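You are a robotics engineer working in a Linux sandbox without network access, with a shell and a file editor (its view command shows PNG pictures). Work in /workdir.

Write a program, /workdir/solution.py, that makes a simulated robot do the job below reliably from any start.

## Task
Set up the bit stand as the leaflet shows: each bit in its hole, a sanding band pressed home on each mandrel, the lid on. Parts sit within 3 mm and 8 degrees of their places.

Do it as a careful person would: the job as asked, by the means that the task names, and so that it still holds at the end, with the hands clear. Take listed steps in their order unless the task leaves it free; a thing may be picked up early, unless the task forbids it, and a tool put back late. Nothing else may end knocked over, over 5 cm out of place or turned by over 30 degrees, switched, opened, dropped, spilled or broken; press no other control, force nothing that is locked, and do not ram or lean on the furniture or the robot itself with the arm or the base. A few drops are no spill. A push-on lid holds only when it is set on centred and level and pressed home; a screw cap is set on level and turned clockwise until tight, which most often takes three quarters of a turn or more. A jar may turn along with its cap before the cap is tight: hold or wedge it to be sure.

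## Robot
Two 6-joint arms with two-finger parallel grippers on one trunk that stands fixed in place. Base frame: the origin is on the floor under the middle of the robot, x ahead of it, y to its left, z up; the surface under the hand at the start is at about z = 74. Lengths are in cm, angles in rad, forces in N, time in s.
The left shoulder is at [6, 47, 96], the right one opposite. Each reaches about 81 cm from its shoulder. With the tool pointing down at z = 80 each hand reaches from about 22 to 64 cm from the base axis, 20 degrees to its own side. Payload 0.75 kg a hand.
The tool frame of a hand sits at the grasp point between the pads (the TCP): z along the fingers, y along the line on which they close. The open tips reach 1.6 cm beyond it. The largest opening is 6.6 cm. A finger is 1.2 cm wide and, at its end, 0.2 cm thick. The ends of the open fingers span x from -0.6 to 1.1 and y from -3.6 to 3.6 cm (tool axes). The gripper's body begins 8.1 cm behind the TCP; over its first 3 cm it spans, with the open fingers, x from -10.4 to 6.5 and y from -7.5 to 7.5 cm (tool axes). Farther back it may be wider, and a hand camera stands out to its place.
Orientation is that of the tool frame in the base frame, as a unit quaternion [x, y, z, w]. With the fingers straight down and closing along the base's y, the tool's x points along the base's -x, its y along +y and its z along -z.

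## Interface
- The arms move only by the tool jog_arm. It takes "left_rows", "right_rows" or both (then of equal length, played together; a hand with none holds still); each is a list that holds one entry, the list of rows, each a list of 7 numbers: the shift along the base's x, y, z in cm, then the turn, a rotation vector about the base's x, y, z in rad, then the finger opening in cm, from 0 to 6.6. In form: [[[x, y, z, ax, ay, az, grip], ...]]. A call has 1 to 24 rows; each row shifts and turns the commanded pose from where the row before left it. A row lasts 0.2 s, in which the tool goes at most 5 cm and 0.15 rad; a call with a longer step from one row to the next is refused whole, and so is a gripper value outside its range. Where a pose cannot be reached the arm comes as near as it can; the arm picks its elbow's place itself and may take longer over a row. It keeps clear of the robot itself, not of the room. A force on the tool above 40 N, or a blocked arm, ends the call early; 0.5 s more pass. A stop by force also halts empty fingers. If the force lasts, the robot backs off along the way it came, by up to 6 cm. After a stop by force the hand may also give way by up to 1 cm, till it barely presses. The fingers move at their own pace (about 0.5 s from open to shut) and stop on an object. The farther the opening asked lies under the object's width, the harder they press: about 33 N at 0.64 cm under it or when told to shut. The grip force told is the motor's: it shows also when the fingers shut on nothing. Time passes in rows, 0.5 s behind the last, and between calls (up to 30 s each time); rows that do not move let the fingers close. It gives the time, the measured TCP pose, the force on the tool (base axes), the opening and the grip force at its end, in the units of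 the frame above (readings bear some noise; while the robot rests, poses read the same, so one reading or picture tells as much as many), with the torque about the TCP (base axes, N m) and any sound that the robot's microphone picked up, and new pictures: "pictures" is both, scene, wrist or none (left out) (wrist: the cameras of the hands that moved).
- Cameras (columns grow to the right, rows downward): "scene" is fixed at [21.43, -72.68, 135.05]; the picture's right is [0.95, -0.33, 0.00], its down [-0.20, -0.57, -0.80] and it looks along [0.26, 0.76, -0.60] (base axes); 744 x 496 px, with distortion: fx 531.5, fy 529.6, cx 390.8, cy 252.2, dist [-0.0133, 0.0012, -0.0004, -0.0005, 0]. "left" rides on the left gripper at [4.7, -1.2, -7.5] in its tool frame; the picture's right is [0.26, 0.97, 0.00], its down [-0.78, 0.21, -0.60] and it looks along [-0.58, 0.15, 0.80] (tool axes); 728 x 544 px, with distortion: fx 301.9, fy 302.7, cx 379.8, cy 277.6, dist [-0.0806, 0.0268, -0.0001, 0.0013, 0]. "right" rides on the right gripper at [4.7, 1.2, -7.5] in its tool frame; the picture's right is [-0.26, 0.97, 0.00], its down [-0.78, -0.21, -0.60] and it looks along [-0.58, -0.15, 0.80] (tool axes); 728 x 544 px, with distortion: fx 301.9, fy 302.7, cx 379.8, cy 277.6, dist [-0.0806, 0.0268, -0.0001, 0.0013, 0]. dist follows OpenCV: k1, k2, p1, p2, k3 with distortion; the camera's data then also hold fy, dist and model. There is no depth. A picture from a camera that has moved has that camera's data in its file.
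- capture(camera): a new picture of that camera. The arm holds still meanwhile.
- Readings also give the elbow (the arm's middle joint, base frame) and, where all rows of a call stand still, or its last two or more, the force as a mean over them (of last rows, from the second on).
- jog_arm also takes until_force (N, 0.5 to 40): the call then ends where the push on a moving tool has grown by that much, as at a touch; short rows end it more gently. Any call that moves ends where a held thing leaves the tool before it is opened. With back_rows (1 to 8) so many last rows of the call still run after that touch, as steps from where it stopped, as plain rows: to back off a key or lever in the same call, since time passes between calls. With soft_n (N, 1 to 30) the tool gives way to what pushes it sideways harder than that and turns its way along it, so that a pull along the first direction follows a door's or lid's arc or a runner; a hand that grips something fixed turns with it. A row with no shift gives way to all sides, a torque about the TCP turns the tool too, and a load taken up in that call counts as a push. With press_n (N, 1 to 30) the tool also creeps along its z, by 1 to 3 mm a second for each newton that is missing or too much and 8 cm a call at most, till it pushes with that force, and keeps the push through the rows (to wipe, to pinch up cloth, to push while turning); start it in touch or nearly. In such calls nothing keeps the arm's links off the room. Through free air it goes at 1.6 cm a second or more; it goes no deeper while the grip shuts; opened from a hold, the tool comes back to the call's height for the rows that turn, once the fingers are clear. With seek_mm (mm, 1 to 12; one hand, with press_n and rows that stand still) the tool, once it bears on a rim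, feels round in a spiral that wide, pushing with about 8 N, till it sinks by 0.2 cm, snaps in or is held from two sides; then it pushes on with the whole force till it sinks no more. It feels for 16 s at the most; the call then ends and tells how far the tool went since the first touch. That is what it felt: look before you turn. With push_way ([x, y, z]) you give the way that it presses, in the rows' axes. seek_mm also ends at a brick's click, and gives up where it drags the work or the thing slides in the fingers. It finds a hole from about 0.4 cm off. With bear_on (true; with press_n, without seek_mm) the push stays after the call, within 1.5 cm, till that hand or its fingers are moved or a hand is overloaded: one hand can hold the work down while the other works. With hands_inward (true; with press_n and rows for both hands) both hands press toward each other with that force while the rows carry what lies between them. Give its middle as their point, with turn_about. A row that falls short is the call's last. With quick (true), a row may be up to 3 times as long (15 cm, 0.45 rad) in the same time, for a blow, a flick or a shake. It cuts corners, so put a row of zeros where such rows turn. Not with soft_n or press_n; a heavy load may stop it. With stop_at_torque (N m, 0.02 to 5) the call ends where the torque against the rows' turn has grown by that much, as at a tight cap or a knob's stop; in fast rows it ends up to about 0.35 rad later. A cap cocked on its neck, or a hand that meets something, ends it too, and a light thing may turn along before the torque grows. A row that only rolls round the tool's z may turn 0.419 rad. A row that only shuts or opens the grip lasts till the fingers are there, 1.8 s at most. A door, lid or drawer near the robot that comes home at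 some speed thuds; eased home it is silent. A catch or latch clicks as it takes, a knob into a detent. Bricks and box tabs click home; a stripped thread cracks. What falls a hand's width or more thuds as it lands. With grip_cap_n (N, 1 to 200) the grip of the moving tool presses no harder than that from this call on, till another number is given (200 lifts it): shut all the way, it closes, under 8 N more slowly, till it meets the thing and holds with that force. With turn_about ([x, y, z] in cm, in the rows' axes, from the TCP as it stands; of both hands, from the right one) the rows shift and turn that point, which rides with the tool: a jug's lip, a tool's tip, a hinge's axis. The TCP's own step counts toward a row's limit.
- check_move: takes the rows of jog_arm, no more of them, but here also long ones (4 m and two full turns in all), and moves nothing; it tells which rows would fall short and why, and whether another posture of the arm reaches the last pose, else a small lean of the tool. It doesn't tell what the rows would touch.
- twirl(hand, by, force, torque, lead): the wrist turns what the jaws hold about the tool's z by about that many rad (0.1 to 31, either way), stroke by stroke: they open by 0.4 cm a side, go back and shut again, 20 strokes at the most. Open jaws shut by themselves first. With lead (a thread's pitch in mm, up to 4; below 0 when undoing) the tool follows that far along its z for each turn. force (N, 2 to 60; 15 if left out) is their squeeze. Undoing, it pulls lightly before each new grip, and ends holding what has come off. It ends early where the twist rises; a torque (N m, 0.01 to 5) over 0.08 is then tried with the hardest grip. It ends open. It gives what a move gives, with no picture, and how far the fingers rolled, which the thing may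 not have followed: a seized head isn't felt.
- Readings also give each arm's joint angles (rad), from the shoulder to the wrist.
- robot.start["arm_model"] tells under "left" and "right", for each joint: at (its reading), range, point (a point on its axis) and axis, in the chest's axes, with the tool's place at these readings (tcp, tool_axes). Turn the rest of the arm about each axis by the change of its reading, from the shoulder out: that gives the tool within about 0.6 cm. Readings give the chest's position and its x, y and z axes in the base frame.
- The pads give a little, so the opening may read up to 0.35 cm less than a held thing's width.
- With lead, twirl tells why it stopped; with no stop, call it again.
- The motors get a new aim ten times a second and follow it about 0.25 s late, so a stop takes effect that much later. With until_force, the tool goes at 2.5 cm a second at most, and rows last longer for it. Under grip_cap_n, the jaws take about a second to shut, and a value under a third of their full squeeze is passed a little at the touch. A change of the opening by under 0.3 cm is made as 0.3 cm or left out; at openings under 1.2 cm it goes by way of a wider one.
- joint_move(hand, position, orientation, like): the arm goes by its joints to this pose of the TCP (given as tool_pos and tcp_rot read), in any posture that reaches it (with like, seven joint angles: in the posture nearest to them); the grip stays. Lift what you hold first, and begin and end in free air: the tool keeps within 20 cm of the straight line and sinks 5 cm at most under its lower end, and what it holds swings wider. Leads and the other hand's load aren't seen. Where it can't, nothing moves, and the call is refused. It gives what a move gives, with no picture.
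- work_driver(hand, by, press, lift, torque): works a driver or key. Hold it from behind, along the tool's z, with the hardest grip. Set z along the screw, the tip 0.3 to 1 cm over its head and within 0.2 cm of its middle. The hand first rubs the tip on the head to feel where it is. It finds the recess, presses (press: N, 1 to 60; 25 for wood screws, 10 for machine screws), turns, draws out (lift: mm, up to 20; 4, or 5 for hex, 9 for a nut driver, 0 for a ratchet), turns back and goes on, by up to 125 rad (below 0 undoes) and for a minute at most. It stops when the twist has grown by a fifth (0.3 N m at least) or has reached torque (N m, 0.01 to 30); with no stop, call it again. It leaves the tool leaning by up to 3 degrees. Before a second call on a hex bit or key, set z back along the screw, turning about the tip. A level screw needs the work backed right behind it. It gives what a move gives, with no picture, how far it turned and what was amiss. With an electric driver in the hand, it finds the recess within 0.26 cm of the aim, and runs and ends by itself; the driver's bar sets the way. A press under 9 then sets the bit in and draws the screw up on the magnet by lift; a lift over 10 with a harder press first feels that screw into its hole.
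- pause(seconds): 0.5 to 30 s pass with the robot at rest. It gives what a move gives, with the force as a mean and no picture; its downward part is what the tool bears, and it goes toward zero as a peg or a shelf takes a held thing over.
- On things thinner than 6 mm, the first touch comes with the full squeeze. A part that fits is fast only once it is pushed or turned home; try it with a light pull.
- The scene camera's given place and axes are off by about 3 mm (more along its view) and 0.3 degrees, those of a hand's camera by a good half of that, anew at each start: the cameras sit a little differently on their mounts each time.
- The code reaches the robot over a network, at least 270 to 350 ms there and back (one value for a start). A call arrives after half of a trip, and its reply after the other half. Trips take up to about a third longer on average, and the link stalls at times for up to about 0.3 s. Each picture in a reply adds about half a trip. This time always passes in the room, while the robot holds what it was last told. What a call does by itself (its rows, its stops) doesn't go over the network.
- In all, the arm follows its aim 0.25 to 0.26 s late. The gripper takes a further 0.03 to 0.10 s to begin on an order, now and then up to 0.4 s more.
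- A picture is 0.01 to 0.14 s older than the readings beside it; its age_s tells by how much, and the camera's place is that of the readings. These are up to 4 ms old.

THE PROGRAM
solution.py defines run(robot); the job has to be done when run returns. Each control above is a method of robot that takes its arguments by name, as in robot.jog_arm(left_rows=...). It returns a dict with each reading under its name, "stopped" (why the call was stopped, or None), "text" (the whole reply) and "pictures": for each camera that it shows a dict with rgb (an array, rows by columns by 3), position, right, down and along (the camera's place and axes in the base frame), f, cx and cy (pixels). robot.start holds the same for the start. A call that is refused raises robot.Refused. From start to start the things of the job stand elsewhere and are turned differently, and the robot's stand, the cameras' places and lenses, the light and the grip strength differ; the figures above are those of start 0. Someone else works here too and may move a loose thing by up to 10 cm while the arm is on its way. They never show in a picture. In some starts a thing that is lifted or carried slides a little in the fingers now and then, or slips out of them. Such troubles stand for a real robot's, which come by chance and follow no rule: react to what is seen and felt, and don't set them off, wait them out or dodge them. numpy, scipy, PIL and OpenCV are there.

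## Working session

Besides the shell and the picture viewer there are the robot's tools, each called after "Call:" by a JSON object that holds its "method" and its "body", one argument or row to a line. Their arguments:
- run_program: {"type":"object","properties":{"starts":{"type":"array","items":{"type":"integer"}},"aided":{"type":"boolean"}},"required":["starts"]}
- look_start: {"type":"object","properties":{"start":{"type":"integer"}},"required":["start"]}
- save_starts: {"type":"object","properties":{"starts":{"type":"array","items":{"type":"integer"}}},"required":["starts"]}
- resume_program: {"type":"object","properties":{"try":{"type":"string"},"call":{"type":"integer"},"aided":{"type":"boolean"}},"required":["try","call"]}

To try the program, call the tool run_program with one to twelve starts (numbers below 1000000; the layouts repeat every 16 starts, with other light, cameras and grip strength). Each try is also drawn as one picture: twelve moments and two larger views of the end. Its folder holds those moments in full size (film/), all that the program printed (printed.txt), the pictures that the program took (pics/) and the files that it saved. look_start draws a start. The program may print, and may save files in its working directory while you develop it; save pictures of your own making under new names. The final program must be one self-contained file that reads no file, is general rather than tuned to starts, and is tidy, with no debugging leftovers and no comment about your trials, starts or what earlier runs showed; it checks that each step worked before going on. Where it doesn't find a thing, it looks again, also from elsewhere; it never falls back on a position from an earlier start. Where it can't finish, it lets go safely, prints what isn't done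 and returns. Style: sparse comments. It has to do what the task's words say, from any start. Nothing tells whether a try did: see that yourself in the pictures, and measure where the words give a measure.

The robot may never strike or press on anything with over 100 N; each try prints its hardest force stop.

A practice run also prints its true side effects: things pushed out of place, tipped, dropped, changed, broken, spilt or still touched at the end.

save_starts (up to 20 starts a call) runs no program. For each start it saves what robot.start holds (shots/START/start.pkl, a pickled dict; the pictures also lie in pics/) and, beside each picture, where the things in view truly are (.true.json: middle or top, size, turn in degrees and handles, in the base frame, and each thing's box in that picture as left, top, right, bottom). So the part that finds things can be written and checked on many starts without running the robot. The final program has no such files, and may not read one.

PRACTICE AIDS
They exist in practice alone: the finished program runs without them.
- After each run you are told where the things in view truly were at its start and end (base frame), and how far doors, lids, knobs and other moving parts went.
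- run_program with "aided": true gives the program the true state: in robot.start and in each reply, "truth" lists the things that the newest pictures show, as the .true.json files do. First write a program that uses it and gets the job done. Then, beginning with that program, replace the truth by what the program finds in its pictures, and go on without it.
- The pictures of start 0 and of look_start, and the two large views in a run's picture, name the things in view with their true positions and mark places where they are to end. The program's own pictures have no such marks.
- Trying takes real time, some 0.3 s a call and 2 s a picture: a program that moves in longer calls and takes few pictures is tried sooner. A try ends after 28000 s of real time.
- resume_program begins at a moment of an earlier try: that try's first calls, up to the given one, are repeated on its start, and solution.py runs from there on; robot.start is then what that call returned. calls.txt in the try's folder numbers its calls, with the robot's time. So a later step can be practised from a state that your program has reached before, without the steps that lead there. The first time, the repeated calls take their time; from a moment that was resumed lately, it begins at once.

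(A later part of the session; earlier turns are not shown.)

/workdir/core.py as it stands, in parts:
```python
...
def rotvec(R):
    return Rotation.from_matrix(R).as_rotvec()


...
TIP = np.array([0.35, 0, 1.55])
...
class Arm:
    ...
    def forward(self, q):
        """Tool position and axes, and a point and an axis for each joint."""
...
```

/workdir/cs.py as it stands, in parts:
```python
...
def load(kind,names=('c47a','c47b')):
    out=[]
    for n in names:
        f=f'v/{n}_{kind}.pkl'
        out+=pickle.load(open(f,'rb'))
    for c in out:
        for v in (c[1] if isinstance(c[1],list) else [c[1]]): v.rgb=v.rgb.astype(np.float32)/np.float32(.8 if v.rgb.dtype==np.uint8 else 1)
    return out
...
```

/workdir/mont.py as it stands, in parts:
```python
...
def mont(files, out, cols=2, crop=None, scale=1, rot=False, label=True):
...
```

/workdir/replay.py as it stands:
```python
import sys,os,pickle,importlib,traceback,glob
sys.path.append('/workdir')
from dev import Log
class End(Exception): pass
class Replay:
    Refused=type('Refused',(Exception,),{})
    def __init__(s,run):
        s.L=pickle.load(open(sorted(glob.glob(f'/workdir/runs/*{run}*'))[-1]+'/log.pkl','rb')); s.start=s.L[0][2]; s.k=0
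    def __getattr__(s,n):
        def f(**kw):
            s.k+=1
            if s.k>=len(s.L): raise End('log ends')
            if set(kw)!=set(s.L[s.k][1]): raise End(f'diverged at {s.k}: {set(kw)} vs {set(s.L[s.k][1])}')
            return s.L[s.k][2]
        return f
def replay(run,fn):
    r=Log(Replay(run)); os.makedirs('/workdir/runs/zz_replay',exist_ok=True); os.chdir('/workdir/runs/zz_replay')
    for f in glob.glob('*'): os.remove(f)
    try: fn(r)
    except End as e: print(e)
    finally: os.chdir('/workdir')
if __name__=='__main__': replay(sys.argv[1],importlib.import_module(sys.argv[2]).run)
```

```bash
cd /workdir; ls runs/052_start25 | head -80; cut -c1-220 runs/052_start25/out.txt | head -120
```

```text
calls.txt
case10.pkl
case11.pkl
case14.pkl
case15.pkl
d001_trace.jpg
d002_trace.jpg
d003_trace.jpg
d004_trace.jpg
d005_trace.jpg
d006_trace.jpg
d007_trace.jpg
d008_trace.jpg
d009_mandrel.jpg
d010_unreg.jpg
d011_unreg.jpg
d012_mandrel.jpg
d013_mandrel.jpg
d014_unreg.jpg
d015_unreg.jpg
d016_mandrel.jpg
d017_mandrel.jpg
d018_mandrel.jpg
d019_mandrel.jpg
d020_mandrel.jpg
d021_mandrel.jpg
d022_mandrel.jpg
d023_mandrel.jpg
d024_mandrel.jpg
d025_mandrel.jpg
d026_mandrel.jpg
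d027_mandrel.jpg
d028_mandrel.jpg
d029_mandrel.jpg
d030_mandrel.jpg
d031_mandrel.jpg
d032_mandrel.jpg
d033_mandrel.jpg
d034_mandrel.jpg
d035_mandrel.jpg
film
film.png
log.pkl
out.txt
pics
printed.txt
s00.pkl
s01.pkl
solution.py
   trace brown band 0.67 0.06 axis [0. 0. 1.] mid [ 60.08 -14.08  74.63] None [([60.0, -14.3, 74.4], 90, 28.0)] #1
   trace brown band 0.55 0.02 axis [-0.83  0.55  0.  ] mid [ 60.11 -14.38  74.41] None [([60.0, -14.3, 74.4], 90, 28.0)] #2
   trace yellow band 0.41 0.04 axis [0. 0. 1.] mid [40.77 16.7  74.63] None [([40.6, 16.8, 74.4], 90, 99.0)] #3
   trace yellow band 0.97 0.20 axis [0.99 0.16 0.  ] mid [40.92 16.75 74.41] None [([40.6, 16.8, 74.4], 90, 99.0)] #4
   trace blue band 0.29 0.02 axis [0. 0. 1.] mid [55.55 -8.49 74.63] None [([55.2, -8.6, 74.4], 90, 145.0)] #5
   trace blue band 1.00 0.00 axis [0.55 0.84 0.  ] mid [55.48 -8.62 74.41] None [([55.2, -8.6, 74.4], 90, 145.0)] #6
   trace pink band 0.28 0.02 axis [0. 0. 1.] mid [ 63.74 -32.95  74.63] None [([63.4, -33.1, 74.4], 90, 139.0)] #7
   trace pink band 0.99 -0.00 axis [0.66 0.75 0.  ] mid [ 63.65 -33.15  74.41] None [([63.4, -33.1, 74.4], 90, 139.0)] #8
===== mandrel call 78 t 268 real 107 cpu 6
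   chose mandrel left direct tilt 0.68 open 2.0 at [49.05 25.08 75.  ] call 78
   refine mandrel 0.93 axis [ 0.01 -0.    1.  ] t [-1.8   1.98  1.  ]  #9
   sink True [ 0.84 -0.34  0.2 ] push 0.3 calls 9
   sink True [-2.69 -0.26 -2.  ] push 0.5 calls 7
   grip 0 {'grip_cap_n': 12} 0.54 12.8
   grip 0 {'grip_cap_n': 12} 0.56 13.2
   grip 0 {'grip_cap_n': 200} 0.49 33.0
   lift 2.2 [ 1.94  0.76 22.38]
   STOP stopped in row 1 (left hand): the held thing left the tool; the commanded pose is now the measured one
 NOT registered left board #10
 NOT registered left board #11
Trying again: the mandrel has slipped out of the fingers.
   lift 4.0 [-0.37 -0.3  38.82]
   refine mandrel 0.64 axis [-0.04  0.04  1.  ] t [-1.8   1.96  1.  ]  #12
   shown mandrel True left #12
===== mandrel call 121 t 342 real 148 cpu 9
   chose mandrel left direct tilt 0.68 open 2.0 at [49.46 24.9  75.  ] call 121
   refine mandrel 0.81 axis [-0.04  0.05  1.  ] t [-1.86  1.99  1.  ]  #13
   lift 0.7 [0.23 0.21 5.8 ]
   sink True [-0.77 -0.27 -0.23] push 0.0 calls 7
   sink True [-2.99  0.64  0.  ] push 0.3 calls 4
   grip 0 {'grip_cap_n': 12} 0.58 12.5
   grip 0 {'grip_cap_n': 12} 0.58 13.8
   grip 0 {'grip_cap_n': 200} 0.54 33.2
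   lift 2.2 [ 0.5  -0.74 22.77]
   STOP stopped in row 1 (left hand): the held thing left the tool; the commanded pose is now the measured one
 NOT registered left board #14
 NOT registered left board #15
Trying again: the mandrel has slipped out of the fingers.
   lift 4.0 [-0.63 -0.74 39.4 ]
   refine mandrel 0.78 axis [0.   0.01 1.  ] t [-1.8   1.99  1.  ]  #16
   shown mandrel True left #16
===== mandrel call 164 t 414 real 187 cpu 11
   chose mandrel left direct tilt 0.68 open 2.0 at [49.54 25.4  75.  ] call 164
   refine mandrel 0.81 axis [0.01 0.01 1.  ] t [-1.8   2.01  1.  ]  #17
   lift 0.7 [0.35 1.13 6.37]
   sink True [-0.4   0.93 -0.28] push -0.4 calls 5
   sink True [ 0.27 -1.99 -0.51] push -1.8 calls 8
   grip 0 {'grip_cap_n': 12} 0.49 14.1
   grip 0 {'grip_cap_n': 12} 0.49 13.7
   grip 0 {'grip_cap_n': 200} 0.46 33.0
   lift 2.2 [ 0.74 -0.93 22.28]
   refine mandrel 0.86 axis [ 0.03 -0.01  1.  ] t [2.28 0.09 3.77] ('R', array([-0.65, -0.03, -0.76]), 'w', 0.46, 'true', [([56.4, 1.3, 79.2], 2)]) #18
   sink True [-7.56  4.26 -6.42] push -1.0 calls 0
   refine mandrel 0.89 axis [ 0.03 -0.    1.  ] t [2.28 0.09 3.77] ('R', array([-0.65, -0.03, -0.76]), 'w', 0.46, 'true', [([56.3, 1.3, 79.2], 2)]) #19
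   lift 1.5 [ 1.86 -1.79 16.02]
   sink True [ 0.15 -0.09 -2.36] push 2.5 calls 10
   refine mandrel 0.84 axis [0.   0.03 1.  ] t [2.28 0.06 3.76] ('R', array([-0.64, -0.02, -0.77]), 'w', 0.46, 'true', [([57.0, 0.9, 79.6], 2)]) #20
   sink True [-0.13  0.94 -0.69] push 3.4 calls 4
   sink False [ 1.64 -1.29  3.4 ] push 6.3 calls 7
   refine mandrel 0.83 axis [0.03 0.01 1.  ] t [2.39 0.09 3.67] ('R', array([-0.67, -0.03, -0.74]), 'w', 0.46, 'true', [([57.1, 0.8, 78.4], 3)]) #21
   lift 2.7 [-0.33 -1.   26.32]
   sink True [ 0.38 -1.24 -0.02] push 1.5 calls 12
   refine mandrel 0.85 axis [0.01 0.05 1.  ] t [2.35 0.07 3.69] ('R', array([-0.66, -0.02, -0.75]), 'w', 0.46, 'true', [([57.1, 0.7, 79.8], 3)]) #22
   sink True [-1.36  0.84 -1.01] push 1.2 calls 7
   lift 2.7 [ 1.85 -0.72 27.33]
   lift 0.7 [ 1.88 -3.29  9.9 ]
   sink True [ 0.11  1.13 -2.38] push 1.5 calls 24
   refine mandrel 0.84 axis [-0.03  0.03  1.  ] t [2.34 0.07 3.68] ('R', array([-0.67, -0.03, -0.74]), 'w', 0.44, 'true', [([57.0, 1.0, 79.6], 2)]) #23
   sink True [-0.52  1.56  0.14] push 0.6 calls 3
   lift 2.7 [ 0.01 -1.82 27.35]
   lift 0.7 [ 0.65 -2.6   5.64]
   sink True [-0.62 -0.11  0.33] push 2.7 calls 21
   refine mandrel 0.84 axis [-0.02  0.03  1.  ] t [2.37 0.07 3.7 ] ('R', array([-0.67, -0.02, -0.74]), 'w', 0.44, 'true', [([56.9, 0.8, 79.9], 3)]) #24
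   sink True [-2.62  0.67  0.33] push 2.9 calls 4
   lift 2.7 [ 1.18  0.7  25.92]
   lift 0.7 [ 0.51 -3.34  8.48]
   sink True [-1.34  1.21 -0.78] push 1.4 calls 18
   refine mandrel 0.88 axis [-0.03  0.02  1.  ] t [2.35 0.07 3.7 ] ('R', array([-0.67, -0.03, -0.74]), 'w', 0.44, 'true', [([56.9, 0.9, 79.8], 2)]) #25
   sink True [ 0.13  0.97 -0.2 ] push 1.5 calls 9
   sink True [-0.39 -0.28 -0.15] push 1.4 calls 4
   refine mandrel 0.84 axis [-0.04  0.04  1.  ] t [2.34 0.06 3.74] ('R', array([-0.66, -0.02, -0.75]), 'w', 0.44, 'true', [([57.0, 0.8, 78.0], 3)]) #26
   sink True [-0.    0.06  0.01] push 2.1 calls 5
   grip 1.6 {} 1.55 0.1
   lift 2.0 [-0.46 -0.66 20.42]
   refine mandrel 0.83 axis [ 0.03 -0.02  1.  ] t [-5.08  1.69  1.  ]  #27
   shown mandrel True left #27
===== mandrel call 411 t 711 real 329 cpu 13
   chose mandrel left direct tilt 0.60 open 2.0 at [53.07 26.03 75.  ] call 411
   refine mandrel 0.20 axis [-0.01  0.01  1.  ] t [1.81 2.   1.  ]  #28
   lift 0.7 [1.61 0.11 4.57]
   sink True [-2.89  0.68 -2.65] push 0.0 calls 4
   sink True [ 0.22 -0.61 -0.16] push -0.4 calls 5
   grip 0 {'grip_cap_n': 12} 0.0 2.9
   grip 0 {'grip_cap_n': 12} 0.0 2.7
   grip 0 {'grip_cap_n': 200} 0.0 2.9
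   grip 2.0 {} 2.01 0.0
   lift 3.0 [-0.26 -1.36 30.35]
Trying again: the fingers got no good hold of the mandrel.
   lift 4.0 [-0.06 -1.51 38.31]
===== mandrel call 448 t 776 real 351 cpu 15
   chose mandrel left direct tilt 0.60 open 2.0 at [53.03 26.09 75.  ] call 448
   refine mandrel 0.21 axis [-0.02  0.01  1.  ] t [1.81 2.01 1.  ]  #29
   lift 0.7 [ 0.4  -0.49  6.43]
   sink True [-0.68  0.35 -0.  ] push -0.3 calls 5
   sink True [-0.13 -0.79 -1.25] push -0.2 calls 6
   grip 0 {'grip_cap_n': 12} 0.0 5.5
   grip 0 {'grip_cap_n': 12} 0.0 5.3
   grip 0 {'grip_cap_n': 200} 0.0 5.1
   grip 2.0 {} 2.01 0.1
   lift 3.0 [ 1.5  -0.76 29.29]
Trying again: the fingers got no good hold of the mandrel.
   lift 4.0 [-0.4  -0.77 37.99]
===== mandrel call 487 t 839 real 375 cpu 18
   chose mandrel left direct tilt 0.60 open 2.0 at [53.05 26.1  75.  ] call 487
   refine mandrel 0.17 axis [-0.05  0.03  1.  ] t [1.81 2.01 1.  ]  #30
   lift 0.7 [-0.65  0.11  5.87]
   sink True [-0.43  0.35 -0.76] push 0.4 calls 5
   sink True [ 0.7  -0.98  0.29] push -0.6 calls 7
   grip 0 {'grip_cap_n': 12} 0.0 5.3
   grip 0 {'grip_cap_n': 12} 0.0 5.1
```

```bash
cd /workdir; ls runs/052_start29 | grep -v '^d[0-9]'; tail -12 runs/052_start29/out.txt | cut -c1-250; cat runs/052_start29/printed.txt | tail; tail -5 runs/052_start29/calls.txt | cut -c1-250; df -h /workdir; du -sh runs
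```

```text
calls.txt
case145.pkl
case146.pkl
film
film.png
log.pkl
out.txt
pics
printed.txt
s00.pkl
s01.pkl
s02.pkl
s03.pkl
s04.pkl
s05.pkl
s06.pkl
s07.pkl
s08.pkl
s09.pkl
s10.pkl
s11.pkl
s12.pkl
solution.py
   lift -1.7 [ 2.29  1.5  12.95]
   sink True [-0.01  0.21 -0.09] push 2.8 calls 26
   lid 0.52 rel [-0.06 -0.03  7.48] turn [-3.26  5.18  6.51] true (array([-0.1, -0.1,  7.5]), 0, -180.0)
   sink True [ 0.56  0.44 -3.14] push 1.5 calls 15
   sink True [-0.78 -0.11 -1.16] push 0.7 calls 4
   sink False [0.13 1.18 4.99] push 4.1 calls 3
   pressed False right tilt 0.66 under free -1.4 [7, 8, 11, 14, 12, 5, 5] lat [-6.9, -6.7]
   grip 2.7800000000000002 {} 2.79 0.0
   lift 3.0 [ 0.86 -1.23 31.4 ]
   shown lid True left #180
The bit stand is set up.
   scores ba0:0.39 ba12:0.40
1731 2580.2 s jog_arm
1732 2581.3 s jog_arm
1733 2587.5 s jog_arm
1734 2589.6 s jog_arm
1735 2595.3 s jog_arm
Filesystem      Size  Used Avail Use% Mounted on
/dev/vda        252G   23G   59G  28% /
19G	runs
```

```bash
cd /workdir; ls -la runs/052_start29/log.pkl runs/052_start17/log.pkl; cat mont.py; cat dev.py; cd runs/052_start25; python ../../mont.py 2>&1 | head -5
```

```text
-rw-r--r-- 1 agent agent 303671704 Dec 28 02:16 runs/052_start17/log.pkl
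-rw-r--r-- 1 agent agent 268535455 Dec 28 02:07 runs/052_start29/log.pkl
import cv2, numpy as np, sys
def mont(files, out, cols=2, crop=None, scale=1, rot=False, label=True):
    ims=[]
    for f in files:
        im=cv2.imread(f) if isinstance(f,str) else f
        if crop: im=im[crop[1]:crop[3],crop[0]:crop[2]]
        if rot: im=im[::-1,::-1]
        im=cv2.resize(im,None,fx=scale,fy=scale,interpolation=cv2.INTER_CUBIC if scale>=1 else cv2.INTER_AREA)
        if label and isinstance(f,str): cv2.putText(im,f.split('/')[-1][:-4],(3,14),0,0.45,(0,255,255),1)
        ims.append(im)
    h=max(i.shape[0] for i in ims); w=max(i.shape[1] for i in ims)
    rows=(len(ims)+cols-1)//cols
    M=np.zeros((rows*h,cols*w,3),np.uint8)
    for k,im in enumerate(ims):
        M[k//cols*h:k//cols*h+im.shape[0],k%cols*w:k%cols*w+im.shape[1]]=im
    cv2.imwrite(out,M)
import numpy as np, pickle
from kin import *
class Log:
    def __init__(s,robot): s.r=robot; s.log=[('start',{},robot.start,None)]; s.start=robot.start; s.Refused=robot.Refused; s.tag=None
    def __getattr__(s,n):
        def f(**kw):
            r=getattr(s.r,n)(**kw); s.log.append((n,kw,r,s.tag)); return r
        return f
    def save(s): pickle.dump(s.log,open('log.pkl','wb'))
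class Arm:
    def __init__(s,robot,h):
        s.robot=robot; s.h=h; s.k=Kin(h,robot.start['chest position']); s.r=robot.start
        s.p=np.array(s.r[h+'_tool_pos']); s.R=Rot.from_quat(s.r[h+'_tcp_rot']).as_matrix(); s.grip=6.6
        s.qc=s.k.ik(s.p,s.R)
    def q(s): return np.delete(s.r[s.h+'_joint angles'],2)
    def path(s,qs,tag=None,**kw):
        rows=[]
        for q in qs:
            p,R=s.k.fk(q); rows.append([*map(float,p-s.p),*map(float,Rot.from_matrix(R@s.R.T).as_rotvec()),s.grip]); s.p,s.R=p,R
        s.qc=np.array(qs[-1]); s.robot.tag=(s.h,s.qc.copy(),tag)
        while rows:
            k=dict(kw) if len(rows)<=24 else {}
            s.r=s.robot.jog_arm(**{s.h+'_rows':[rows[:24]]},**k); rows=rows[24:]
            if s.r['stopped']: print('STOP',s.r['stopped'])
        return s.r
    def goq(s,q,n=None,**kw):
        p,R=s.k.fk(q)
        n=n or int(max(np.linalg.norm(p-s.p)/2.5,np.linalg.norm(Rot.from_matrix(R@s.R.T).as_rotvec())/0.1,np.abs(q-s.qc).max()/0.1))+1
        return s.path([s.qc+(q-s.qc)*(i+1)/n for i in range(n)],**kw)
    def go(s,p,R,**kw): return s.goq(s.k.ik(np.array(p,float),R),**kw)
```

View /workdir/runs/052_start25/d010_unreg.jpg

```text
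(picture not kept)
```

```bash
cd /workdir; cat rr.py; cat > u1.py <<'E'
import pickle,sys,numpy as np
np.set_printoptions(precision=2,suppress=True,linewidth=200)
L=pickle.load(open(f'runs/{sys.argv[1]}/log.pkl','rb'))
a,b=int(sys.argv[2]),int(sys.argv[3]); side=sys.argv[4] if len(sys.argv)>4 else 'left'
for i in range(a,b):
    n,k,r,_=L[i]
    rows=k.get(side+'_rows')
    if not rows: print(i,'other'); continue
    rows=np.array(rows[0])
    T=[(t['centre'],t['yaw'],t['tilt']) for t in r.get('truth',[]) if 'board' in t['name']] if k.get('pictures') else ''
    print(i,len(rows),rows[:,:3].sum(0),rows[:,3:6].sum(0),rows[-1,6],'|',r[side+'_tool_pos'],r[side+'_contact_force'],r[side+'_grip_width'],r.get('heard'),(r['stopped'] or '')[:30],T)
E
python u1.py 052_start25 78 118
```

```text
"""replay helper: python rr.py run exp -> runs exp offline with hooks"""
from replay import *
import dv, io, contextlib
from dv import *
def go(run,exp,quiet=True):
    m=importlib.import_module(exp)
    with contextlib.redirect_stdout(io.StringIO() if quiet else sys.stdout):
        replay(run,m.run)
78 24 [-3.87  1.37 -3.65] [-0.65 -0.48 -1.07] 2.0 | [48.35, 21.72, 85.88] [6.6, -1.8, -2.9] 2.01 None  
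79 10 [-0.63  3.46 -3.57] [ 0.05 -0.22 -0.09] 2.0 | [47.98, 25.15, 83.79] [0.4, -0.5, 2.0] 2.01 None  
80 1 [0. 0. 0.] [0. 0. 0.] 2.0 | [47.93, 25.15, 83.63] [0.5, -0.3, 1.9] 2.01 None  [([50.8, 26.8, 75.2], -92.0, 0), ([50.6, -27.5, 74.6], -89.0, 0)]
81 1 [ 0.05 -0.28 -0.3 ] [0. 0. 0.] 2.0 | [47.95, 25.16, 83.16] [-1.0, 0.6, 2.5] 2.01 None  
82 1 [ 0.09 -0.19 -0.3 ] [0. 0. 0.] 2.0 | [47.86, 25.03, 82.77] [-4.0, 1.5, 2.0] 2.01 None  
83 1 [ 0.14 -0.12 -0.3 ] [0. 0. 0.] 2.0 | [47.85, 24.96, 82.36] [-4.4, 1.7, 2.4] 2.01 None  
84 1 [ 0.15 -0.09 -0.3 ] [0. 0. 0.] 2.0 | [48.0, 24.89, 82.02] [-5.1, 1.3, 1.9] 2.01 None  
85 1 [ 0.07 -0.06 -0.3 ] [0. 0. 0.] 2.0 | [48.09, 24.77, 81.75] [-4.1, 2.4, 3.0] 2.01 None  
86 1 [ 0.03  0.   -0.3 ] [0. 0. 0.] 2.0 | [48.18, 24.73, 81.58] [-4.0, 1.8, 2.7] 2.01 None  
87 1 [-0.03  0.   -0.3 ] [0. 0. 0.] 2.0 | [48.16, 24.7, 81.25] [-2.0, 1.2, 2.4] 2.01 None  
88 1 [ 0.    0.04 -0.3 ] [0. 0. 0.] 2.0 | [48.18, 24.71, 80.91] [-3.4, 0.8, 2.0] 2.01 None  
89 1 [-0.02  0.01 -0.3 ] [0. 0. 0.] 2.0 | [48.22, 24.69, 80.65] [-3.0, 0.9, 2.3] 2.01 None  
90 1 [0. 0. 0.] [0. 0. 0.] 2.0 | [48.24, 24.68, 80.65] [-2.5, 1.7, 2.4] 2.01 None  [([50.8, 26.8, 75.2], -92.0, 0), ([50.6, -27.5, 74.6], -89.0, 0)]
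91 1 [-0.05  0.01 -0.25] [0. 0. 0.] 2.0 | [48.3, 24.64, 80.5] [-0.3, 1.1, 1.8] 2.01 None  
92 1 [-0.08  0.02 -0.25] [0. 0. 0.] 2.0 | [48.4, 24.63, 80.49] [2.3, 0.5, 2.0] 2.01 None  
93 1 [-0.2  -0.11 -0.25] [0. 0. 0.] 2.0 | [48.33, 24.57, 80.21] [0.8, -0.2, 1.2] 2.01 None  
94 1 [-0.08  0.08 -0.25] [0. 0. 0.] 2.0 | [48.16, 24.54, 79.93] [1.2, -0.2, 2.1] 2.01 None  
95 1 [-0.01  0.07 -0.25] [0. 0. 0.] 2.0 | [48.04, 24.55, 79.67] [1.5, 0.0, 1.7] 2.01 None  
96 1 [ 0.06  0.06 -0.25] [0. 0. 0.] 2.0 | [47.97, 24.53, 79.41] [1.1, 1.0, 3.1] 2.01 None  
97 1 [ 0.09  0.07 -0.11] [0. 0. 0.] 2.0 | [47.89, 24.64, 79.15] [-1.9, 1.2, 2.5] 2.01 None  
98 3 [0. 0. 0.] [0. 0. 0.] 0.0 | [48.1, 25.06, 79.1] [-2.5, 1.0, 8.6] 0.54 None  
99 3 [0. 0. 0.] [0. 0. 0.] 0.0 | [48.17, 25.16, 79.06] [0.1, 2.2, -0.2] 0.56 None  
100 3 [0. 0. 0.] [0. 0. 0.] 0.0 | [48.04, 24.95, 79.01] [-1.6, 1.5, -0.1] 0.49 None  
101 1 [ 0.12 -0.14  0.9 ] [-0.01 -0.01 -0.  ] 0.0 | [47.79, 24.8, 79.0] [0.7, 0.1, -5.6] 0.49 None  
102 2 [0.15 0.11 0.5 ] [0. 0. 0.] 0.0 | [47.58, 24.69, 79.15] [1.3, -1.5, -6.0] 0.48 None  
103 2 [0.28 0.18 0.5 ] [0. 0. 0.] 0.0 | [47.67, 24.91, 79.47] [2.9, 3.3, -6.9] 0.46 None  
104 2 [0.23 0.06 0.5 ] [0. 0. 0.] 0.0 | [47.99, 25.06, 79.87] [0.6, -0.3, -8.1] 0.46 None  
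105 2 [ 0.04 -0.02  0.5 ] [0. 0. 0.] 0.0 | [48.17, 25.17, 80.36] [-3.8, -3.9, -4.5] 0.49 None  
106 2 [-0.07 -0.08  0.82] [0. 0. 0.] 0.0 | [48.25, 25.13, 81.2] [-2.8, -3.5, -5.7] 0.48 None  
107 1 [0 0 0] [0 0 0] 0 | [48.35, 25.12, 81.61] [-0.8, 0.8, -0.7] 0.0 None stopped in row 1 (left hand):  [([51.8, 25.0, 75.2], -132.0, 0), ([50.6, -27.5, 74.6], -89.0, 0)]
108 1 [ 0.43 -0.21  1.21] [-0.01 -0.02 -0.  ] 0.0 | [48.31, 25.07, 81.82] [0.4, 0.0, -3.1] 0.0 None  
109 2 [0.02 0.03 0.5 ] [0. 0. 0.] 0.0 | [48.38, 25.04, 82.32] [0.5, -0.7, -3.7] 0.0 None  
110 2 [-0.02  0.06  0.5 ] [0. 0. 0.] 0.0 | [48.43, 25.04, 82.94] [0.9, -0.2, -4.9] 0.0 None  
111 4 [-0.05  0.07  1.5 ] [0. 0. 0.] 0.0 | [48.3, 25.17, 84.37] [0.3, -0.3, -5.2] 0.0 None  
112 3 [0.03 0.02 1.19] [0. 0. 0.] 0.0 | [48.32, 25.21, 85.43] [-0.8, -0.9, -4.2] 0.0 None  
113 24 [ -0.56 -11.9    5.96] [0.46 0.7  0.73] 0.0 | [48.35, 13.36, 92.42] [-7.5, 5.4, -2.8] 0.0 None  
114 9 [ 0.11 -0.68 -1.63] [ 0.16 -0.04  0.3 ] 0.0 | [48.63, 12.58, 91.24] [1.5, -0.9, 2.1] 0.0 None  
115 1 [0 0 0] [0 0 0] 0 | [48.62, 12.58, 91.2] [1.2, 0.0, 2.6] 0.0 None  [([51.8, 25.0, 75.2], -132.0, 0), ([50.6, -27.5, 74.6], -89.0, 0)]
116 17 [-4.71 24.16 -0.35] [0.   0.01 0.35] 0.0 | [43.88, 36.48, 91.1] [0.8, -0.6, 1.5] 0.0 None  
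117 1 [0 0 0] [0 0 0] 0 | [43.87, 36.49, 91.08] [1.3, -0.4, 2.2] 0.0 None  [([51.8, 25.0, 75.2], -132.0, 0), ([50.6, -27.5, 74.6], -89.0, 0)]
```

```bash
cd /workdir; cat > u2.py <<'E'
import pickle,sys,glob,numpy as np
import core
from core import *
np.set_printoptions(precision=3,suppress=True,linewidth=200)
run=sys.argv[1]
L=pickle.load(open(f'runs/{run}/log.pkl','rb'))
cps=[pickle.load(open(f,'rb')) for f in sorted(glob.glob(f'runs/{run}/s[01]*.pkl'))]
off=cps[-1][0].left.offsets; arm=cps[-1][0].left
print('off',off)
def pose(r):
    q=np.delete(r['left_joint angles'],2); return arm.forward(q+off)[:2]
i=1
while i<len(L):
    n,k,r,_=L[i]
    if k.get('grip_cap_n') and 'left_rows' in k and not L[i-1][1].get('grip_cap_n') and r['left_tool_pos'][1]>15:
        j=i
        while L[j][1].get('grip_cap_n'): j+=1
        e=j
        while not L[e][1].get('pictures'): e+=1
        p0,R0=pose(L[i-1][2]); p1,R1=pose(L[j-1][2]); p2,R2=pose(L[e][2])
        B=lambda r:[t for t in r.get('truth',[]) if 'bit board' in t['name'] or 'board' in t['name'] and t['centre'][1]>0]
        s=i
        while not L[s][1].get('pictures'): s-=1
        b0,b1=B(L[s][2]),B(L[e][2])
        f=[round(L[m][2]['left_contact_force'][2]) for m in range(i-1,e+1)]
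        print(i,'w %.2f'%L[j-1][2]['left_grip_width'],'yz %.3f %.3f'%(R0[2,1],R1[2,1]),'jump',((p1+R1@TIP-p0-R0@TIP)@R0).round(2),'turn',(rotvec(R2@R1.T)@R1),f,b0 and b1 and (np.round(np.array(b1[0]['centre'])-b0[0]['centre'],1),b1[0]['yaw']-b0[0]['yaw'],b1[0]['tilt']))
        i=e
    i+=1
E
for s in 25 26 17; do python u2.py 052_start$s; done
```

```text
off [-0.015 -0.001  0.003  0.041 -0.02  -0.019]
98 w 0.49 yz -0.003 -0.009 jump [0.36 0.22 0.01] turn [0.015 0.003 0.005] [2, 9, 0, 0, -6, -6, -7, -8, -4, -6, -1] (array([ 1. , -1.8,  0. ]), -40.0, 0)
140 w 0.54 yz 0.013 0.010 jump [0.16 0.35 0.03] turn [ 0.003 -0.006  0.011] [2, 1, 0, -1, -4, -10, -10, -5, -6, -5, 0] (array([-0.4, -1.2,  0. ]), -37.0, 0)
188 w 0.46 yz -0.020 -0.017 jump [0.11 0.11 0.1 ] turn [-0.006  0.01   0.002] [1, 3, 4, 5, -4, -4, -5, -4, -4, -5, -5] (array([-0.1,  0.1,  0. ]), 0.0, 0)
427 w 0.00 yz 0.012 0.013 jump [-0.01  0.04  0.09] turn [-0.06   0.339 -0.231] [2, 3, 1, 2, 1, -4, -4, -3, -4, -4, -5, -4, -3, -4, -4, -5, 3, 1] []
467 w 0.00 yz 0.013 0.017 jump [0.03 0.11 0.  ] turn [0.313 0.327 0.577] [3, 1, 1, 2, 2, -4, -4, -4, -4, -4, -4, -4, -5, -5, -4, 2, 3] (array([0., 0., 0.]), 0.0, 0)
506 w 0.00 yz 0.021 0.017 jump [ 0.18 -0.08  0.16] turn [-0.349  0.433 -1.025] [2, 1, 2, 2, 1, -2, -4, -4, -4, -4, -4, -4, -4, -4, -4, -3, -1, 3, 2] (array([0., 0., 0.]), 0.0, 0)
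551 w 0.00 yz 0.018 0.017 jump [ 0.02 -0.07  0.1 ] turn [0.759 0.192 1.537] [2, 2, 2, 1, 1, -3, -4, -4, -4, -4, -3, -4, -3, -3, -3, -3, -3, 2, 2] (array([0., 0., 0.]), 0.0, 0)
595 w 0.00 yz 0.003 0.008 jump [-0.15  0.24  0.08] turn [0.102 0.278 0.202] [3, 2, 1, 1, 2, -4, -4, -5, -5, -4, -5, -4, -4, -4, -4, -4, 2, 2] (array([0., 0., 0.]), 0.0, 0)
637 w 0.00 yz 0.018 0.020 jump [ 0.   -0.08  0.08] turn [0.472 0.243 0.936] [2, 1, 1, 2, 0, -2, -3, -5, -4, -4, -4, -4, -4, -3, -3, 2, 2] (array([0., 0., 0.]), 0.0, 0)
679 w 0.00 yz 0.008 0.007 jump [ 0.02 -0.04  0.06] turn [0.865 0.31  1.475] [3, 1, 1, 0, 2, -3, -4, -4, -4, -4, -3, -4, -4, -3, -4, -4, -3, -1, 1, 3] (array([0., 0., 0.]), 0.0, 0)
off [ 0.007 -0.     0.003 -0.036 -0.01   0.029]
102 w 0.44 yz 0.003 0.004 jump [ 0.01 -0.01  0.15] turn [ 0.007  0.008 -0.009] [2, 3, 4, 3, -4, -4, -5, -5, -5, -5, -4] (array([-0.1,  0. ,  0. ]), 0.0, 0)
330 w 0.44 yz -0.010 -0.004 jump [-0.15  0.17 -0.03] turn [-0.006 -0.014  0.012] [3, 5, 5, 3, -2, -3, -4, -6, -5, -4, -4, -4] (array([ 0.2, -0.2,  0. ]), 0.0, 0)
485 w 0.44 yz -0.001 -0.001 jump [-0.  0. -0.] turn [-0.002 -0.005 -0.004] [2, 3, 2, 2, -2, -4, -4, -5, -5, -4, -5, -3] (array([0.1, 0. , 0. ]), 0.0, 0)
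557 w 0.46 yz 0.002 -0.005 jump [-0.01 -0.02  0.03] turn [-0.006  0.004 -0.005] [2, 3, 4, 4, -3, -4, -4, -4, -4, -4, -4, -4] (array([0., 0., 0.]), 0.0, 0)
1788 w 0.44 yz -0.004 -0.001 jump [-0.21  0.18  0.07] turn [ 0.002  0.009 -0.007] [3, 1, 3, 1, -2, -4, -4, -5, -4, -4, -5] (array([0.1, 0. , 0. ]), 0.0, 0)
2027 w 0.50 yz -0.008 -0.000 jump [-0.08  0.24  0.11] turn [ 0.01  -0.003  0.008] [2, 4, 0, 0, -4, 8, -4, -5, -1, 1] (array([2. , 3.2, 0. ]), 32.0, 0)
2080 w 0.56 yz 0.004 0.006 jump [-0.2  -0.13  0.19] turn [-0.    -0.007 -0.014] [3, 4, 2, 3, -4, -3, -5, -7, -9, -8, -3, -10] (array([-0.7,  6.4,  1.1]), 64.0, 7)
2123 w 0.00 yz 0.011 0.010 jump [ 0.25 -0.16  0.11] turn [0.391 0.116 0.959] [3, -1, 0, 1, 0, -4, -4, -4, -4, -4, -4, -4, -4, 2, 4] []
2161 w 0.00 yz -0.008 -0.012 jump [-0.16 -0.23  0.11] turn [0.106 0.281 0.354] [2, 2, 1, 1, 0, -4, -4, -4, -4, -4, -4, -4, -3, -4, 2, 2] (array([0.7, 0.6, 0. ]), 7.0, 0)
2199 w 0.50 yz -0.016 -0.016 jump [ 0.06 -0.45  0.2 ] turn [-0.003  0.001 -0.013] [2, 0, 1, 3, -5, -5, -6, -7, -7, -11, -12, -6] (array([-2.2,  0.8,  1.4]), 25.0, 13)
2253 w 0.50 yz -0.004 0.001 jump [-0.18  0.06  0.23] turn [ 0.007  0.005 -0.005] [4, -1, 0, 4, -8, -10, -3, -9, 0, 0] (array([ 1.2, -0.2,  0. ]), -23.0, 0)
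2300 w 0.00 yz -0.007 -0.004 jump [0.02 0.18 0.08] turn [-0.321  0.265 -0.642] [2, 0, 0, -1, 1, -4, -5, -4, -5, -4, -4, -3, -3, -3, -2, 2, 2] []
2339 w 0.50 yz 0.004 -0.006 jump [ 0.18 -0.28  0.19] turn [0.    0.003 0.002] [2, 2, 0, 0, -12, -4, -5, -5, -5, -4] (array([ 1. , -2.3,  0. ]), -33.0, 0)
off [-0.03  -0.003  0.001  0.092  0.027 -0.036]
101 w 0.46 yz 0.004 -0.001 jump [-0.01 -0.08  0.1 ] turn [ 0.01   0.01  -0.005] [2, 4, 4, 3, -4, -4, -4, -5, -5, -4] (array([-0.2,  0.1,  0. ]), -1.0, 0)
173 w 0.46 yz 0.007 0.007 jump [-0.1  -0.09  0.03] turn [0.006 0.003 0.001] [2, 4, 4, 5, -4, -5, -3, -4, -4, -4, -5, -4] (array([0., 0., 0.]), 0.0, 0)
247 w 0.46 yz 0.004 0.003 jump [-0.1  -0.1   0.03] turn [0.01  0.003 0.008] [2, 4, 4, 4, -4, -2, -5, -5, -4, -4, -4, -5, -4] (array([0., 0., 0.]), 0.0, 0)
320 w 0.46 yz 0.004 0.005 jump [0.08 0.12 0.17] turn [ 0.005 -0.003 -0.007] [2, 1, 3, 1, -4, -2, -4, -4, -5, -4, -4, -4, -4] (array([0., 0., 0.]), 0.0, 0)
1484 w 0.46 yz 0.006 0.005 jump [ 0.01 -0.05  0.08] turn [0.017 0.014 0.002] [2, 4, 4, 6, -3, -5, -5, -4, -5, -4, -4] (array([-0.2,  0. ,  0. ]), 0.0, 0)
1554 w 0.53 yz 0.005 0.003 jump [ 0.11 -0.04  0.09] turn [ 0.006 -0.001 -0.003] [2, 2, 3, 3, -2, -5, -4, -5, -5, -4, -5] (array([0., 0., 0.]), 0.0, 0)
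1627 w 0.76 yz 0.005 0.006 jump [-0.01  0.02  0.08] turn [ 0.002 -0.013  0.001] [1, 1, -4, -4, -4, -5, -4, -4, -4] (array([ 0.1, -0.1,  0. ]), 1.0, 0)
1768 w 0.80 yz 0.006 0.002 jump [0.02 0.01 0.08] turn [0.001 0.007 0.003] [2, 2, -3, -4, -4, -5, -5, -5, -5] (array([0., 0., 0.]), 0.0, 0)Traceback (most recent call last):
  File "/workdir/u2.py", line 19, in <module>
    while not L[e][1].get('pictures'): e+=1
              ~^^^
IndexError: list index out of range
```

```bash
cd /workdir; grep -n "===== carbide" runs/052_start26/out.txt; awk '/===== carbide/{f=1} f' runs/052_start26/out.txt | cut -c1-170 | head -70; ls runs/052_start26/pics | tail -5; sed -n 2025,2032p runs/052_start26/calls.txt
```

```text
438:===== carbide call 2008 t 2969 real 1840 cpu 76
464:===== carbide call 2060 t 3080 real 1906 cpu 80
480:===== carbide call 2104 t 3165 real 1957 cpu 82
493:===== carbide call 2141 t 3235 real 1996 cpu 84
506:===== carbide call 2180 t 3307 real 2033 cpu 86
523:===== carbide call 2234 t 3398 real 2088 cpu 88
543:===== carbide call 2282 t 3500 real 2144 cpu 92
556:===== carbide call 2320 t 3571 real 2180 cpu 94
===== carbide call 2008 t 2969 real 1840 cpu 76
   chose carbide left direct tilt 0.52 open 2.0 at [48.44 32.89 75.  ] call 2008
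   refine carbide 0.20 axis [0.01 0.01 1.  ] t [5.4 2.  1. ]  #170
   sink True [ 0.4  -0.02 -0.52] push -0.7 calls 11
   sink True [-1.74  0.64 -0.8 ] push -1.1 calls 5
   grip 0 {'grip_cap_n': 12} 0.64 11.8
   grip 0 {'grip_cap_n': 12} 0.56 10.4
   grip 0 {'grip_cap_n': 200} 0.5 33.1
   STOP stopped in row 2 (left hand): the held thing left the tool; the commanded pose is now the measured one
   lift 2.2 [-0.41 -1.61 16.25]
 NOT registered left board #171
 NOT registered left board #172
Trying again: the carbide has slipped out of the fingers.
   lift 4.0 [ 0.96 -0.49 39.63]
   refine carbide 0.18 axis [-0. -0.  1.] t [1.8 2.  1. ]  #173
   shown carbide False left #173
   refine carbide 0.08 axis [ 0.01 -0.03  1.  ] t [1.82 1.99 1.  ]  #174
   shown carbide False left #174
   refine carbide 0.17 axis [0.01 0.01 1.  ] t [1.8  2.01 1.  ]  #175
   shown carbide False left #175
   refine carbide 0.16 axis [-0.  0.  1.] t [1.8  2.01 1.  ]  #176
   shown carbide False left #176
   refine carbide 0.33 axis [-0.01  0.01  1.  ] t [5.4 2.  1. ]  #177
   shown carbide False left #177
   refine carbide 0.66 axis [-0.01 -0.08  1.  ] t [5.43 1.98 1.  ]  #178
   shown carbide True left #178
===== carbide call 2060 t 3080 real 1906 cpu 80
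   chose carbide left direct tilt 0.44 open 2.0 at [47.82 34.43 75.  ] call 2060
   refine carbide 0.70 axis [-0.01 -0.04  1.  ] t [5.39 2.05 1.  ]  #179
   sink True [-0.79 -0.53  0.01] push 0.7 calls 11
   sink True [-1.2  -0.06 -0.43] push 1.2 calls 5
   grip 0 {'grip_cap_n': 12} 0.64 13.6
   grip 0 {'grip_cap_n': 12} 0.64 13.4
   grip 0 {'grip_cap_n': 200} 0.56 33.3
   lift 2.2 [-0.28  0.8  20.97]
 NOT registered left board #180
 NOT registered left board #181
   STOP stopped in row 1 (left hand): the held thing left the tool; the commanded pose is now the measured one
   sink False [-0.18 -1.24 23.94] push -2.5 calls 1
   grip 1.6 {} 1.6 0.0
   lift 3.0 [-0.2  -0.03 29.13]
Trying again: the board came up with the carbide.
===== carbide call 2104 t 3165 real 1957 cpu 82
   chose carbide left direct tilt 0.44 open 2.0 at [45.56 34.97 75.  ] call 2104
   refine carbide 0.65 axis [ 0.05 -0.03  1.  ] t [5.38 2.09 1.  ]  #182
   sink True [ 1.01 -0.94 -0.93] push -0.6 calls 11
   sink True [-1.52  1.31 -1.28] push 0.2 calls 5
   grip 0 {'grip_cap_n': 12} 0.62 13.0
   STOP stopped in row 1 (left hand): the held thing left the tool; the commanded pose is now the measured one
   grip 0 {'grip_cap_n': 12} 0.0 25.5
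   grip 0 {'grip_cap_n': 200} 0.0 25.5
   grip 2.0 {} 2.0 0.1
   lift 3.0 [ 0.86  0.25 27.73]
Trying again: the fingers got no good hold of the carbide.
   lift 4.0 [ 0.46  1.08 37.73]
===== carbide call 2141 t 3235 real 1996 cpu 84
   chose carbide left direct tilt 0.44 open 2.0 at [46.82 34.99 75.  ] call 2141
   refine carbide 0.69 axis [ 0.06 -0.03  1.  ] t [5.37 2.12 1.  ]  #183
   sink True [-1.21  1.5  -1.85] push 0.4 calls 11
   sink True [-1.14  0.67 -1.02] push -0.3 calls 5
   grip 0 {'grip_cap_n': 12} 0.62 10.4
   STOP stopped in row 2 (left hand): the held thing left the tool; the commanded pose is now the measured one
   grip 0 {'grip_cap_n': 12} 0.0 25.9
   grip 0 {'grip_cap_n': 200} 0.0 25.9
   grip 2.0 {} 2.0 0.1
   lift 3.0 [ 0.99 -1.18 30.8 ]
Trying again: the fingers got no good hold of the carbide.
   lift 4.0 [ 1.12  0.23 38.19]
===== carbide call 2180 t 3307 real 2033 cpu 86
   chose carbide left direct tilt 0.36 open 2.0 at [47.96 34.95 75.  ] call 2180
952_right.png
964_right.json
964_right.png
982_left.json
982_left.png
2025 2997.9 s jog_arm
2026 2999.2 s jog_arm
2027 3002.2 s jog_arm
2028 3003.8 s jog_arm
2029 3005.5 s jog_arm
2030 3006.9 s jog_arm
2031 3008.1 s jog_arm
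2032 3009.6 s jog_arm
```

```bash
cd /workdir; ls runs/052_start26/pics | grep png | sort -n | awk -F_ '$1>2000 && $1<2210' | tr '\n' ' '; python -c "
from mont import mont
import glob
fs=sorted([f for f in glob.glob('runs/052_start26/pics/*_left.png') if 2008<int(f.split('/')[-1].split('_')[0])<2200],key=lambda f:int(f.split('/')[-1].split('_')[0]))
print(fs)
"; python -c "
from mont import mont
import glob
mont([glob.glob('runs/052_start26/d%d_*'%k)[0] for k in (170,177,178,179,182,183)],'v/a.png',3)
"
```

```text
2017_left.png 2017_right.png 2041_left.png 2041_right.png 2065_left.png 2065_right.png 2081_left.png 2081_right.png 2083_left.png 2095_left.png 2110_left.png 2118_left.png 2120_left.png 2123_right.png 2124_left.png 2127_left.png 2129_left.png 2131_left.png 2132_left.png 2134_left.png 2137_left.png 2149_left.png 2165_left.png 2174_left.png 2176_left.png 2178_right.png 2181_left.png 2193_left.png ['runs/052_start26/pics/2017_left.png', 'runs/052_start26/pics/2041_left.png', 'runs/052_start26/pics/2065_left.png', 'runs/052_start26/pics/2081_left.png', 'runs/052_start26/pics/2083_left.png', 'runs/052_start26/pics/2095_left.png', 'runs/052_start26/pics/2110_left.png', 'runs/052_start26/pics/2118_left.png', 'runs/052_start26/pics/2120_left.png', 'runs/052_start26/pics/2124_left.png', 'runs/052_start26/pics/2127_left.png', 'runs/052_start26/pics/2129_left.png', 'runs/052_start26/pics/2131_left.png', 'runs/052_start26/pics/2132_left.png', 'runs/052_start26/pics/2134_left.png', 'runs/052_start26/pics/2137_left.png', 'runs/052_start26/pics/2149_left.png', 'runs/052_start26/pics/2165_left.png', 'runs/052_start26/pics/2174_left.png', 'runs/052_start26/pics/2176_left.png', 'runs/052_start26/pics/2181_left.png', 'runs/052_start26/pics/2193_left.png']
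```

View /workdir/v/a.png

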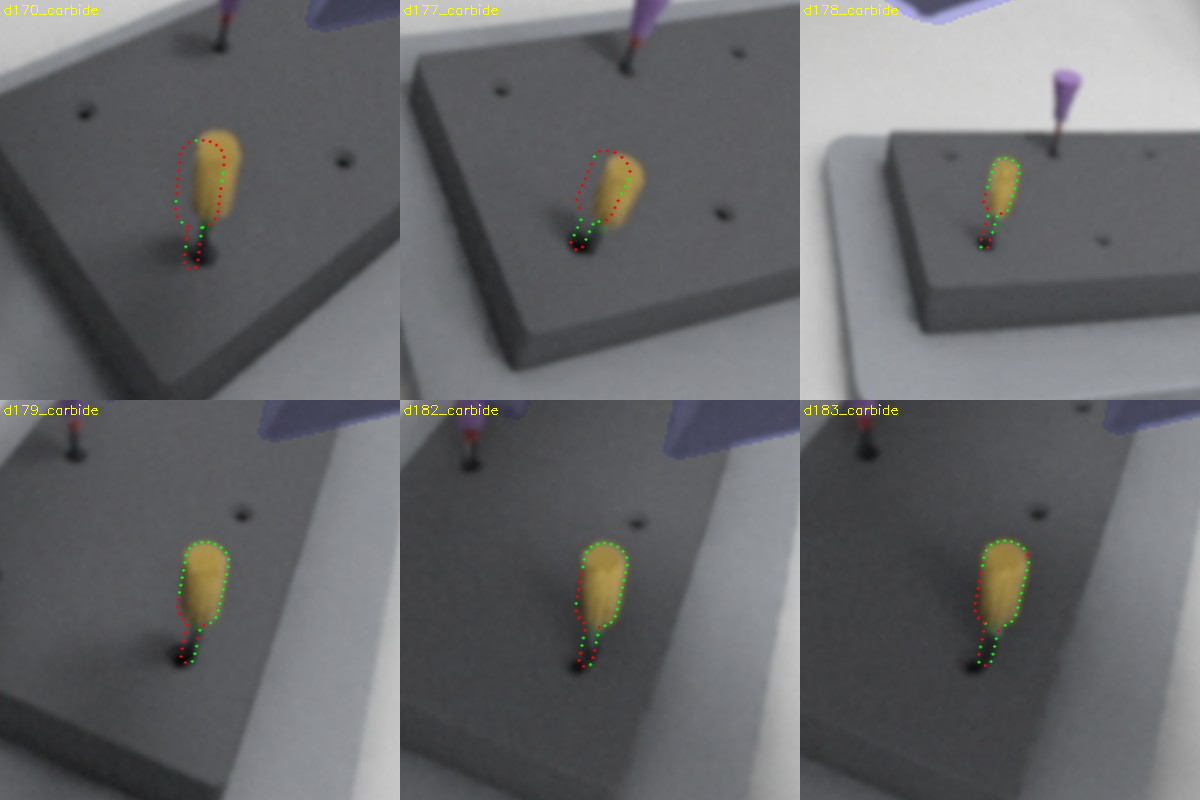

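```bash
cd /workdir; cat > u3.py <<'E'
import pickle,sys,numpy as np
L=pickle.load(open(f'runs/{sys.argv[1]}/log.pkl','rb'))
last={}
for i,(n,k,r,_) in enumerate(L):
    if not (k.get('pictures') or i==0): continue
    T=r.get('truth',[]); B=[t for t in T if 'board' in t['name'] and t['centre'][1]>0]
    if not B: continue
    B=B[0]; a=np.radians(B['yaw']); R=np.array([[np.cos(a),-np.sin(a)],[np.sin(a),np.cos(a)]])
    for t in T:
        if t['size'][0]<2 and t['size'][2]>3:
            d=(np.array(t['centre'][:2])-B['centre'][:2])@R
            if abs(d[0])<9 and abs(d[1])<6 and t['centre'][2]<77.4:
                key=(t['name'],round((d[0]+5.4)/3.6),d[1]>0); v=t['tilt']
                if abs(last.get(key,-9)-v)>1: print(i,key,d.round(2),t['centre'][2],v); last[key]=v
E
for s in 25 26; do python u3.py 052_start$s; echo; done
```

```text
0 ('ceramic flame bit', 2, np.True_) [1.83 2.07] 77.1 0
0 ('carbide barrel bit', 0, np.False_) [-5.33 -1.99] 77.0 0
0 ('silicone polisher bit', 3, np.False_) [ 5.37 -2.01] 77.2 2
0 ('nylon brush bit', 1, np.True_) [-1.77  1.94] 77.1 2
0 ('band mandrel', 1, np.False_) [-1.73 -1.96] 77.0 0
0 ('band mandrel', 2, np.False_) [ 1.87 -1.94] 77.0 0
0 ('band mandrel', 0, np.True_) [-5.37  2.01] 77.0 0
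0 ('band mandrel', 3, np.True_) [5.43 2.09] 77.0 0
107 ('ceramic flame bit', 2, np.True_) [1.8  1.89] 77.1 3
107 ('carbide barrel bit', 0, np.False_) [-5.49 -2.12] 77.0 3
107 ('silicone polisher bit', 3, np.False_) [ 5.34 -2.05] 77.1 0
107 ('band mandrel', 1, np.False_) [-1.88 -2.1 ] 77.0 3
107 ('band mandrel', 0, np.True_) [-5.43  1.84] 77.0 3
107 ('band mandrel', 3, np.True_) [5.34 1.84] 77.0 4
149 ('silicone polisher bit', 3, np.False_) [ 5.42 -1.97] 77.2 3
149 ('band mandrel', 1, np.False_) [-1.86 -0.15] 76.9 95
197 ('carbide barrel bit', 0, np.False_) [-5.46 -1.89] 77.0 0

0 ('ceramic flame bit', 2, np.True_) [1.83 1.97] 77.1 0
0 ('carbide barrel bit', 0, np.False_) [-5.34 -2.11] 77.0 0
0 ('silicone polisher bit', 3, np.False_) [ 5.36 -2.09] 77.2 2
0 ('nylon brush bit', 1, np.True_) [-1.87  1.93] 77.1 2
0 ('band mandrel', 1, np.False_) [-1.74 -2.07] 77.0 0
0 ('band mandrel', 2, np.False_) [ 1.86 -2.03] 77.0 0
0 ('band mandrel', 0, np.True_) [-5.37  1.89] 77.0 0
0 ('band mandrel', 3, np.True_) [5.44 2.01] 77.0 0
111 ('silicone polisher bit', 3, np.False_) [ 5.37 -1.99] 77.1 0
340 ('silicone polisher bit', 3, np.False_) [ 5.37 -1.89] 77.2 3
2099 ('silicone polisher bit', 3, np.False_) [ 5.41 -1.97] 77.1 0
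2099 ('nylon brush bit', 1, np.True_) [-1.82  2.02] 77.1 0
2138 ('carbide barrel bit', 0, np.False_) [-5.16 -2.11] 77.0 2
2138 ('silicone polisher bit', 3, np.False_) [ 5.41 -1.86] 77.2 3
2138 ('nylon brush bit', 1, np.True_) [-1.75  2.08] 77.1 3
2175 ('carbide barrel bit', 0, np.False_) [-5.23 -2.17] 77.0 0
2175 ('silicone polisher bit', 3, np.False_) [ 5.45 -1.99] 77.1 0
2231 ('silicone polisher bit', 3, np.False_) [ 5.46 -2.04] 77.2 3
2261 ('nylon brush bit', 1, np.True_) [-1.75  1.92] 77.1 0
2317 ('nylon brush bit', 1, np.True_) [-1.75  2.  ] 77.1 2
2347 ('nylon brush bit', 1, np.True_) [-1.84  1.98] 77.1 0
```

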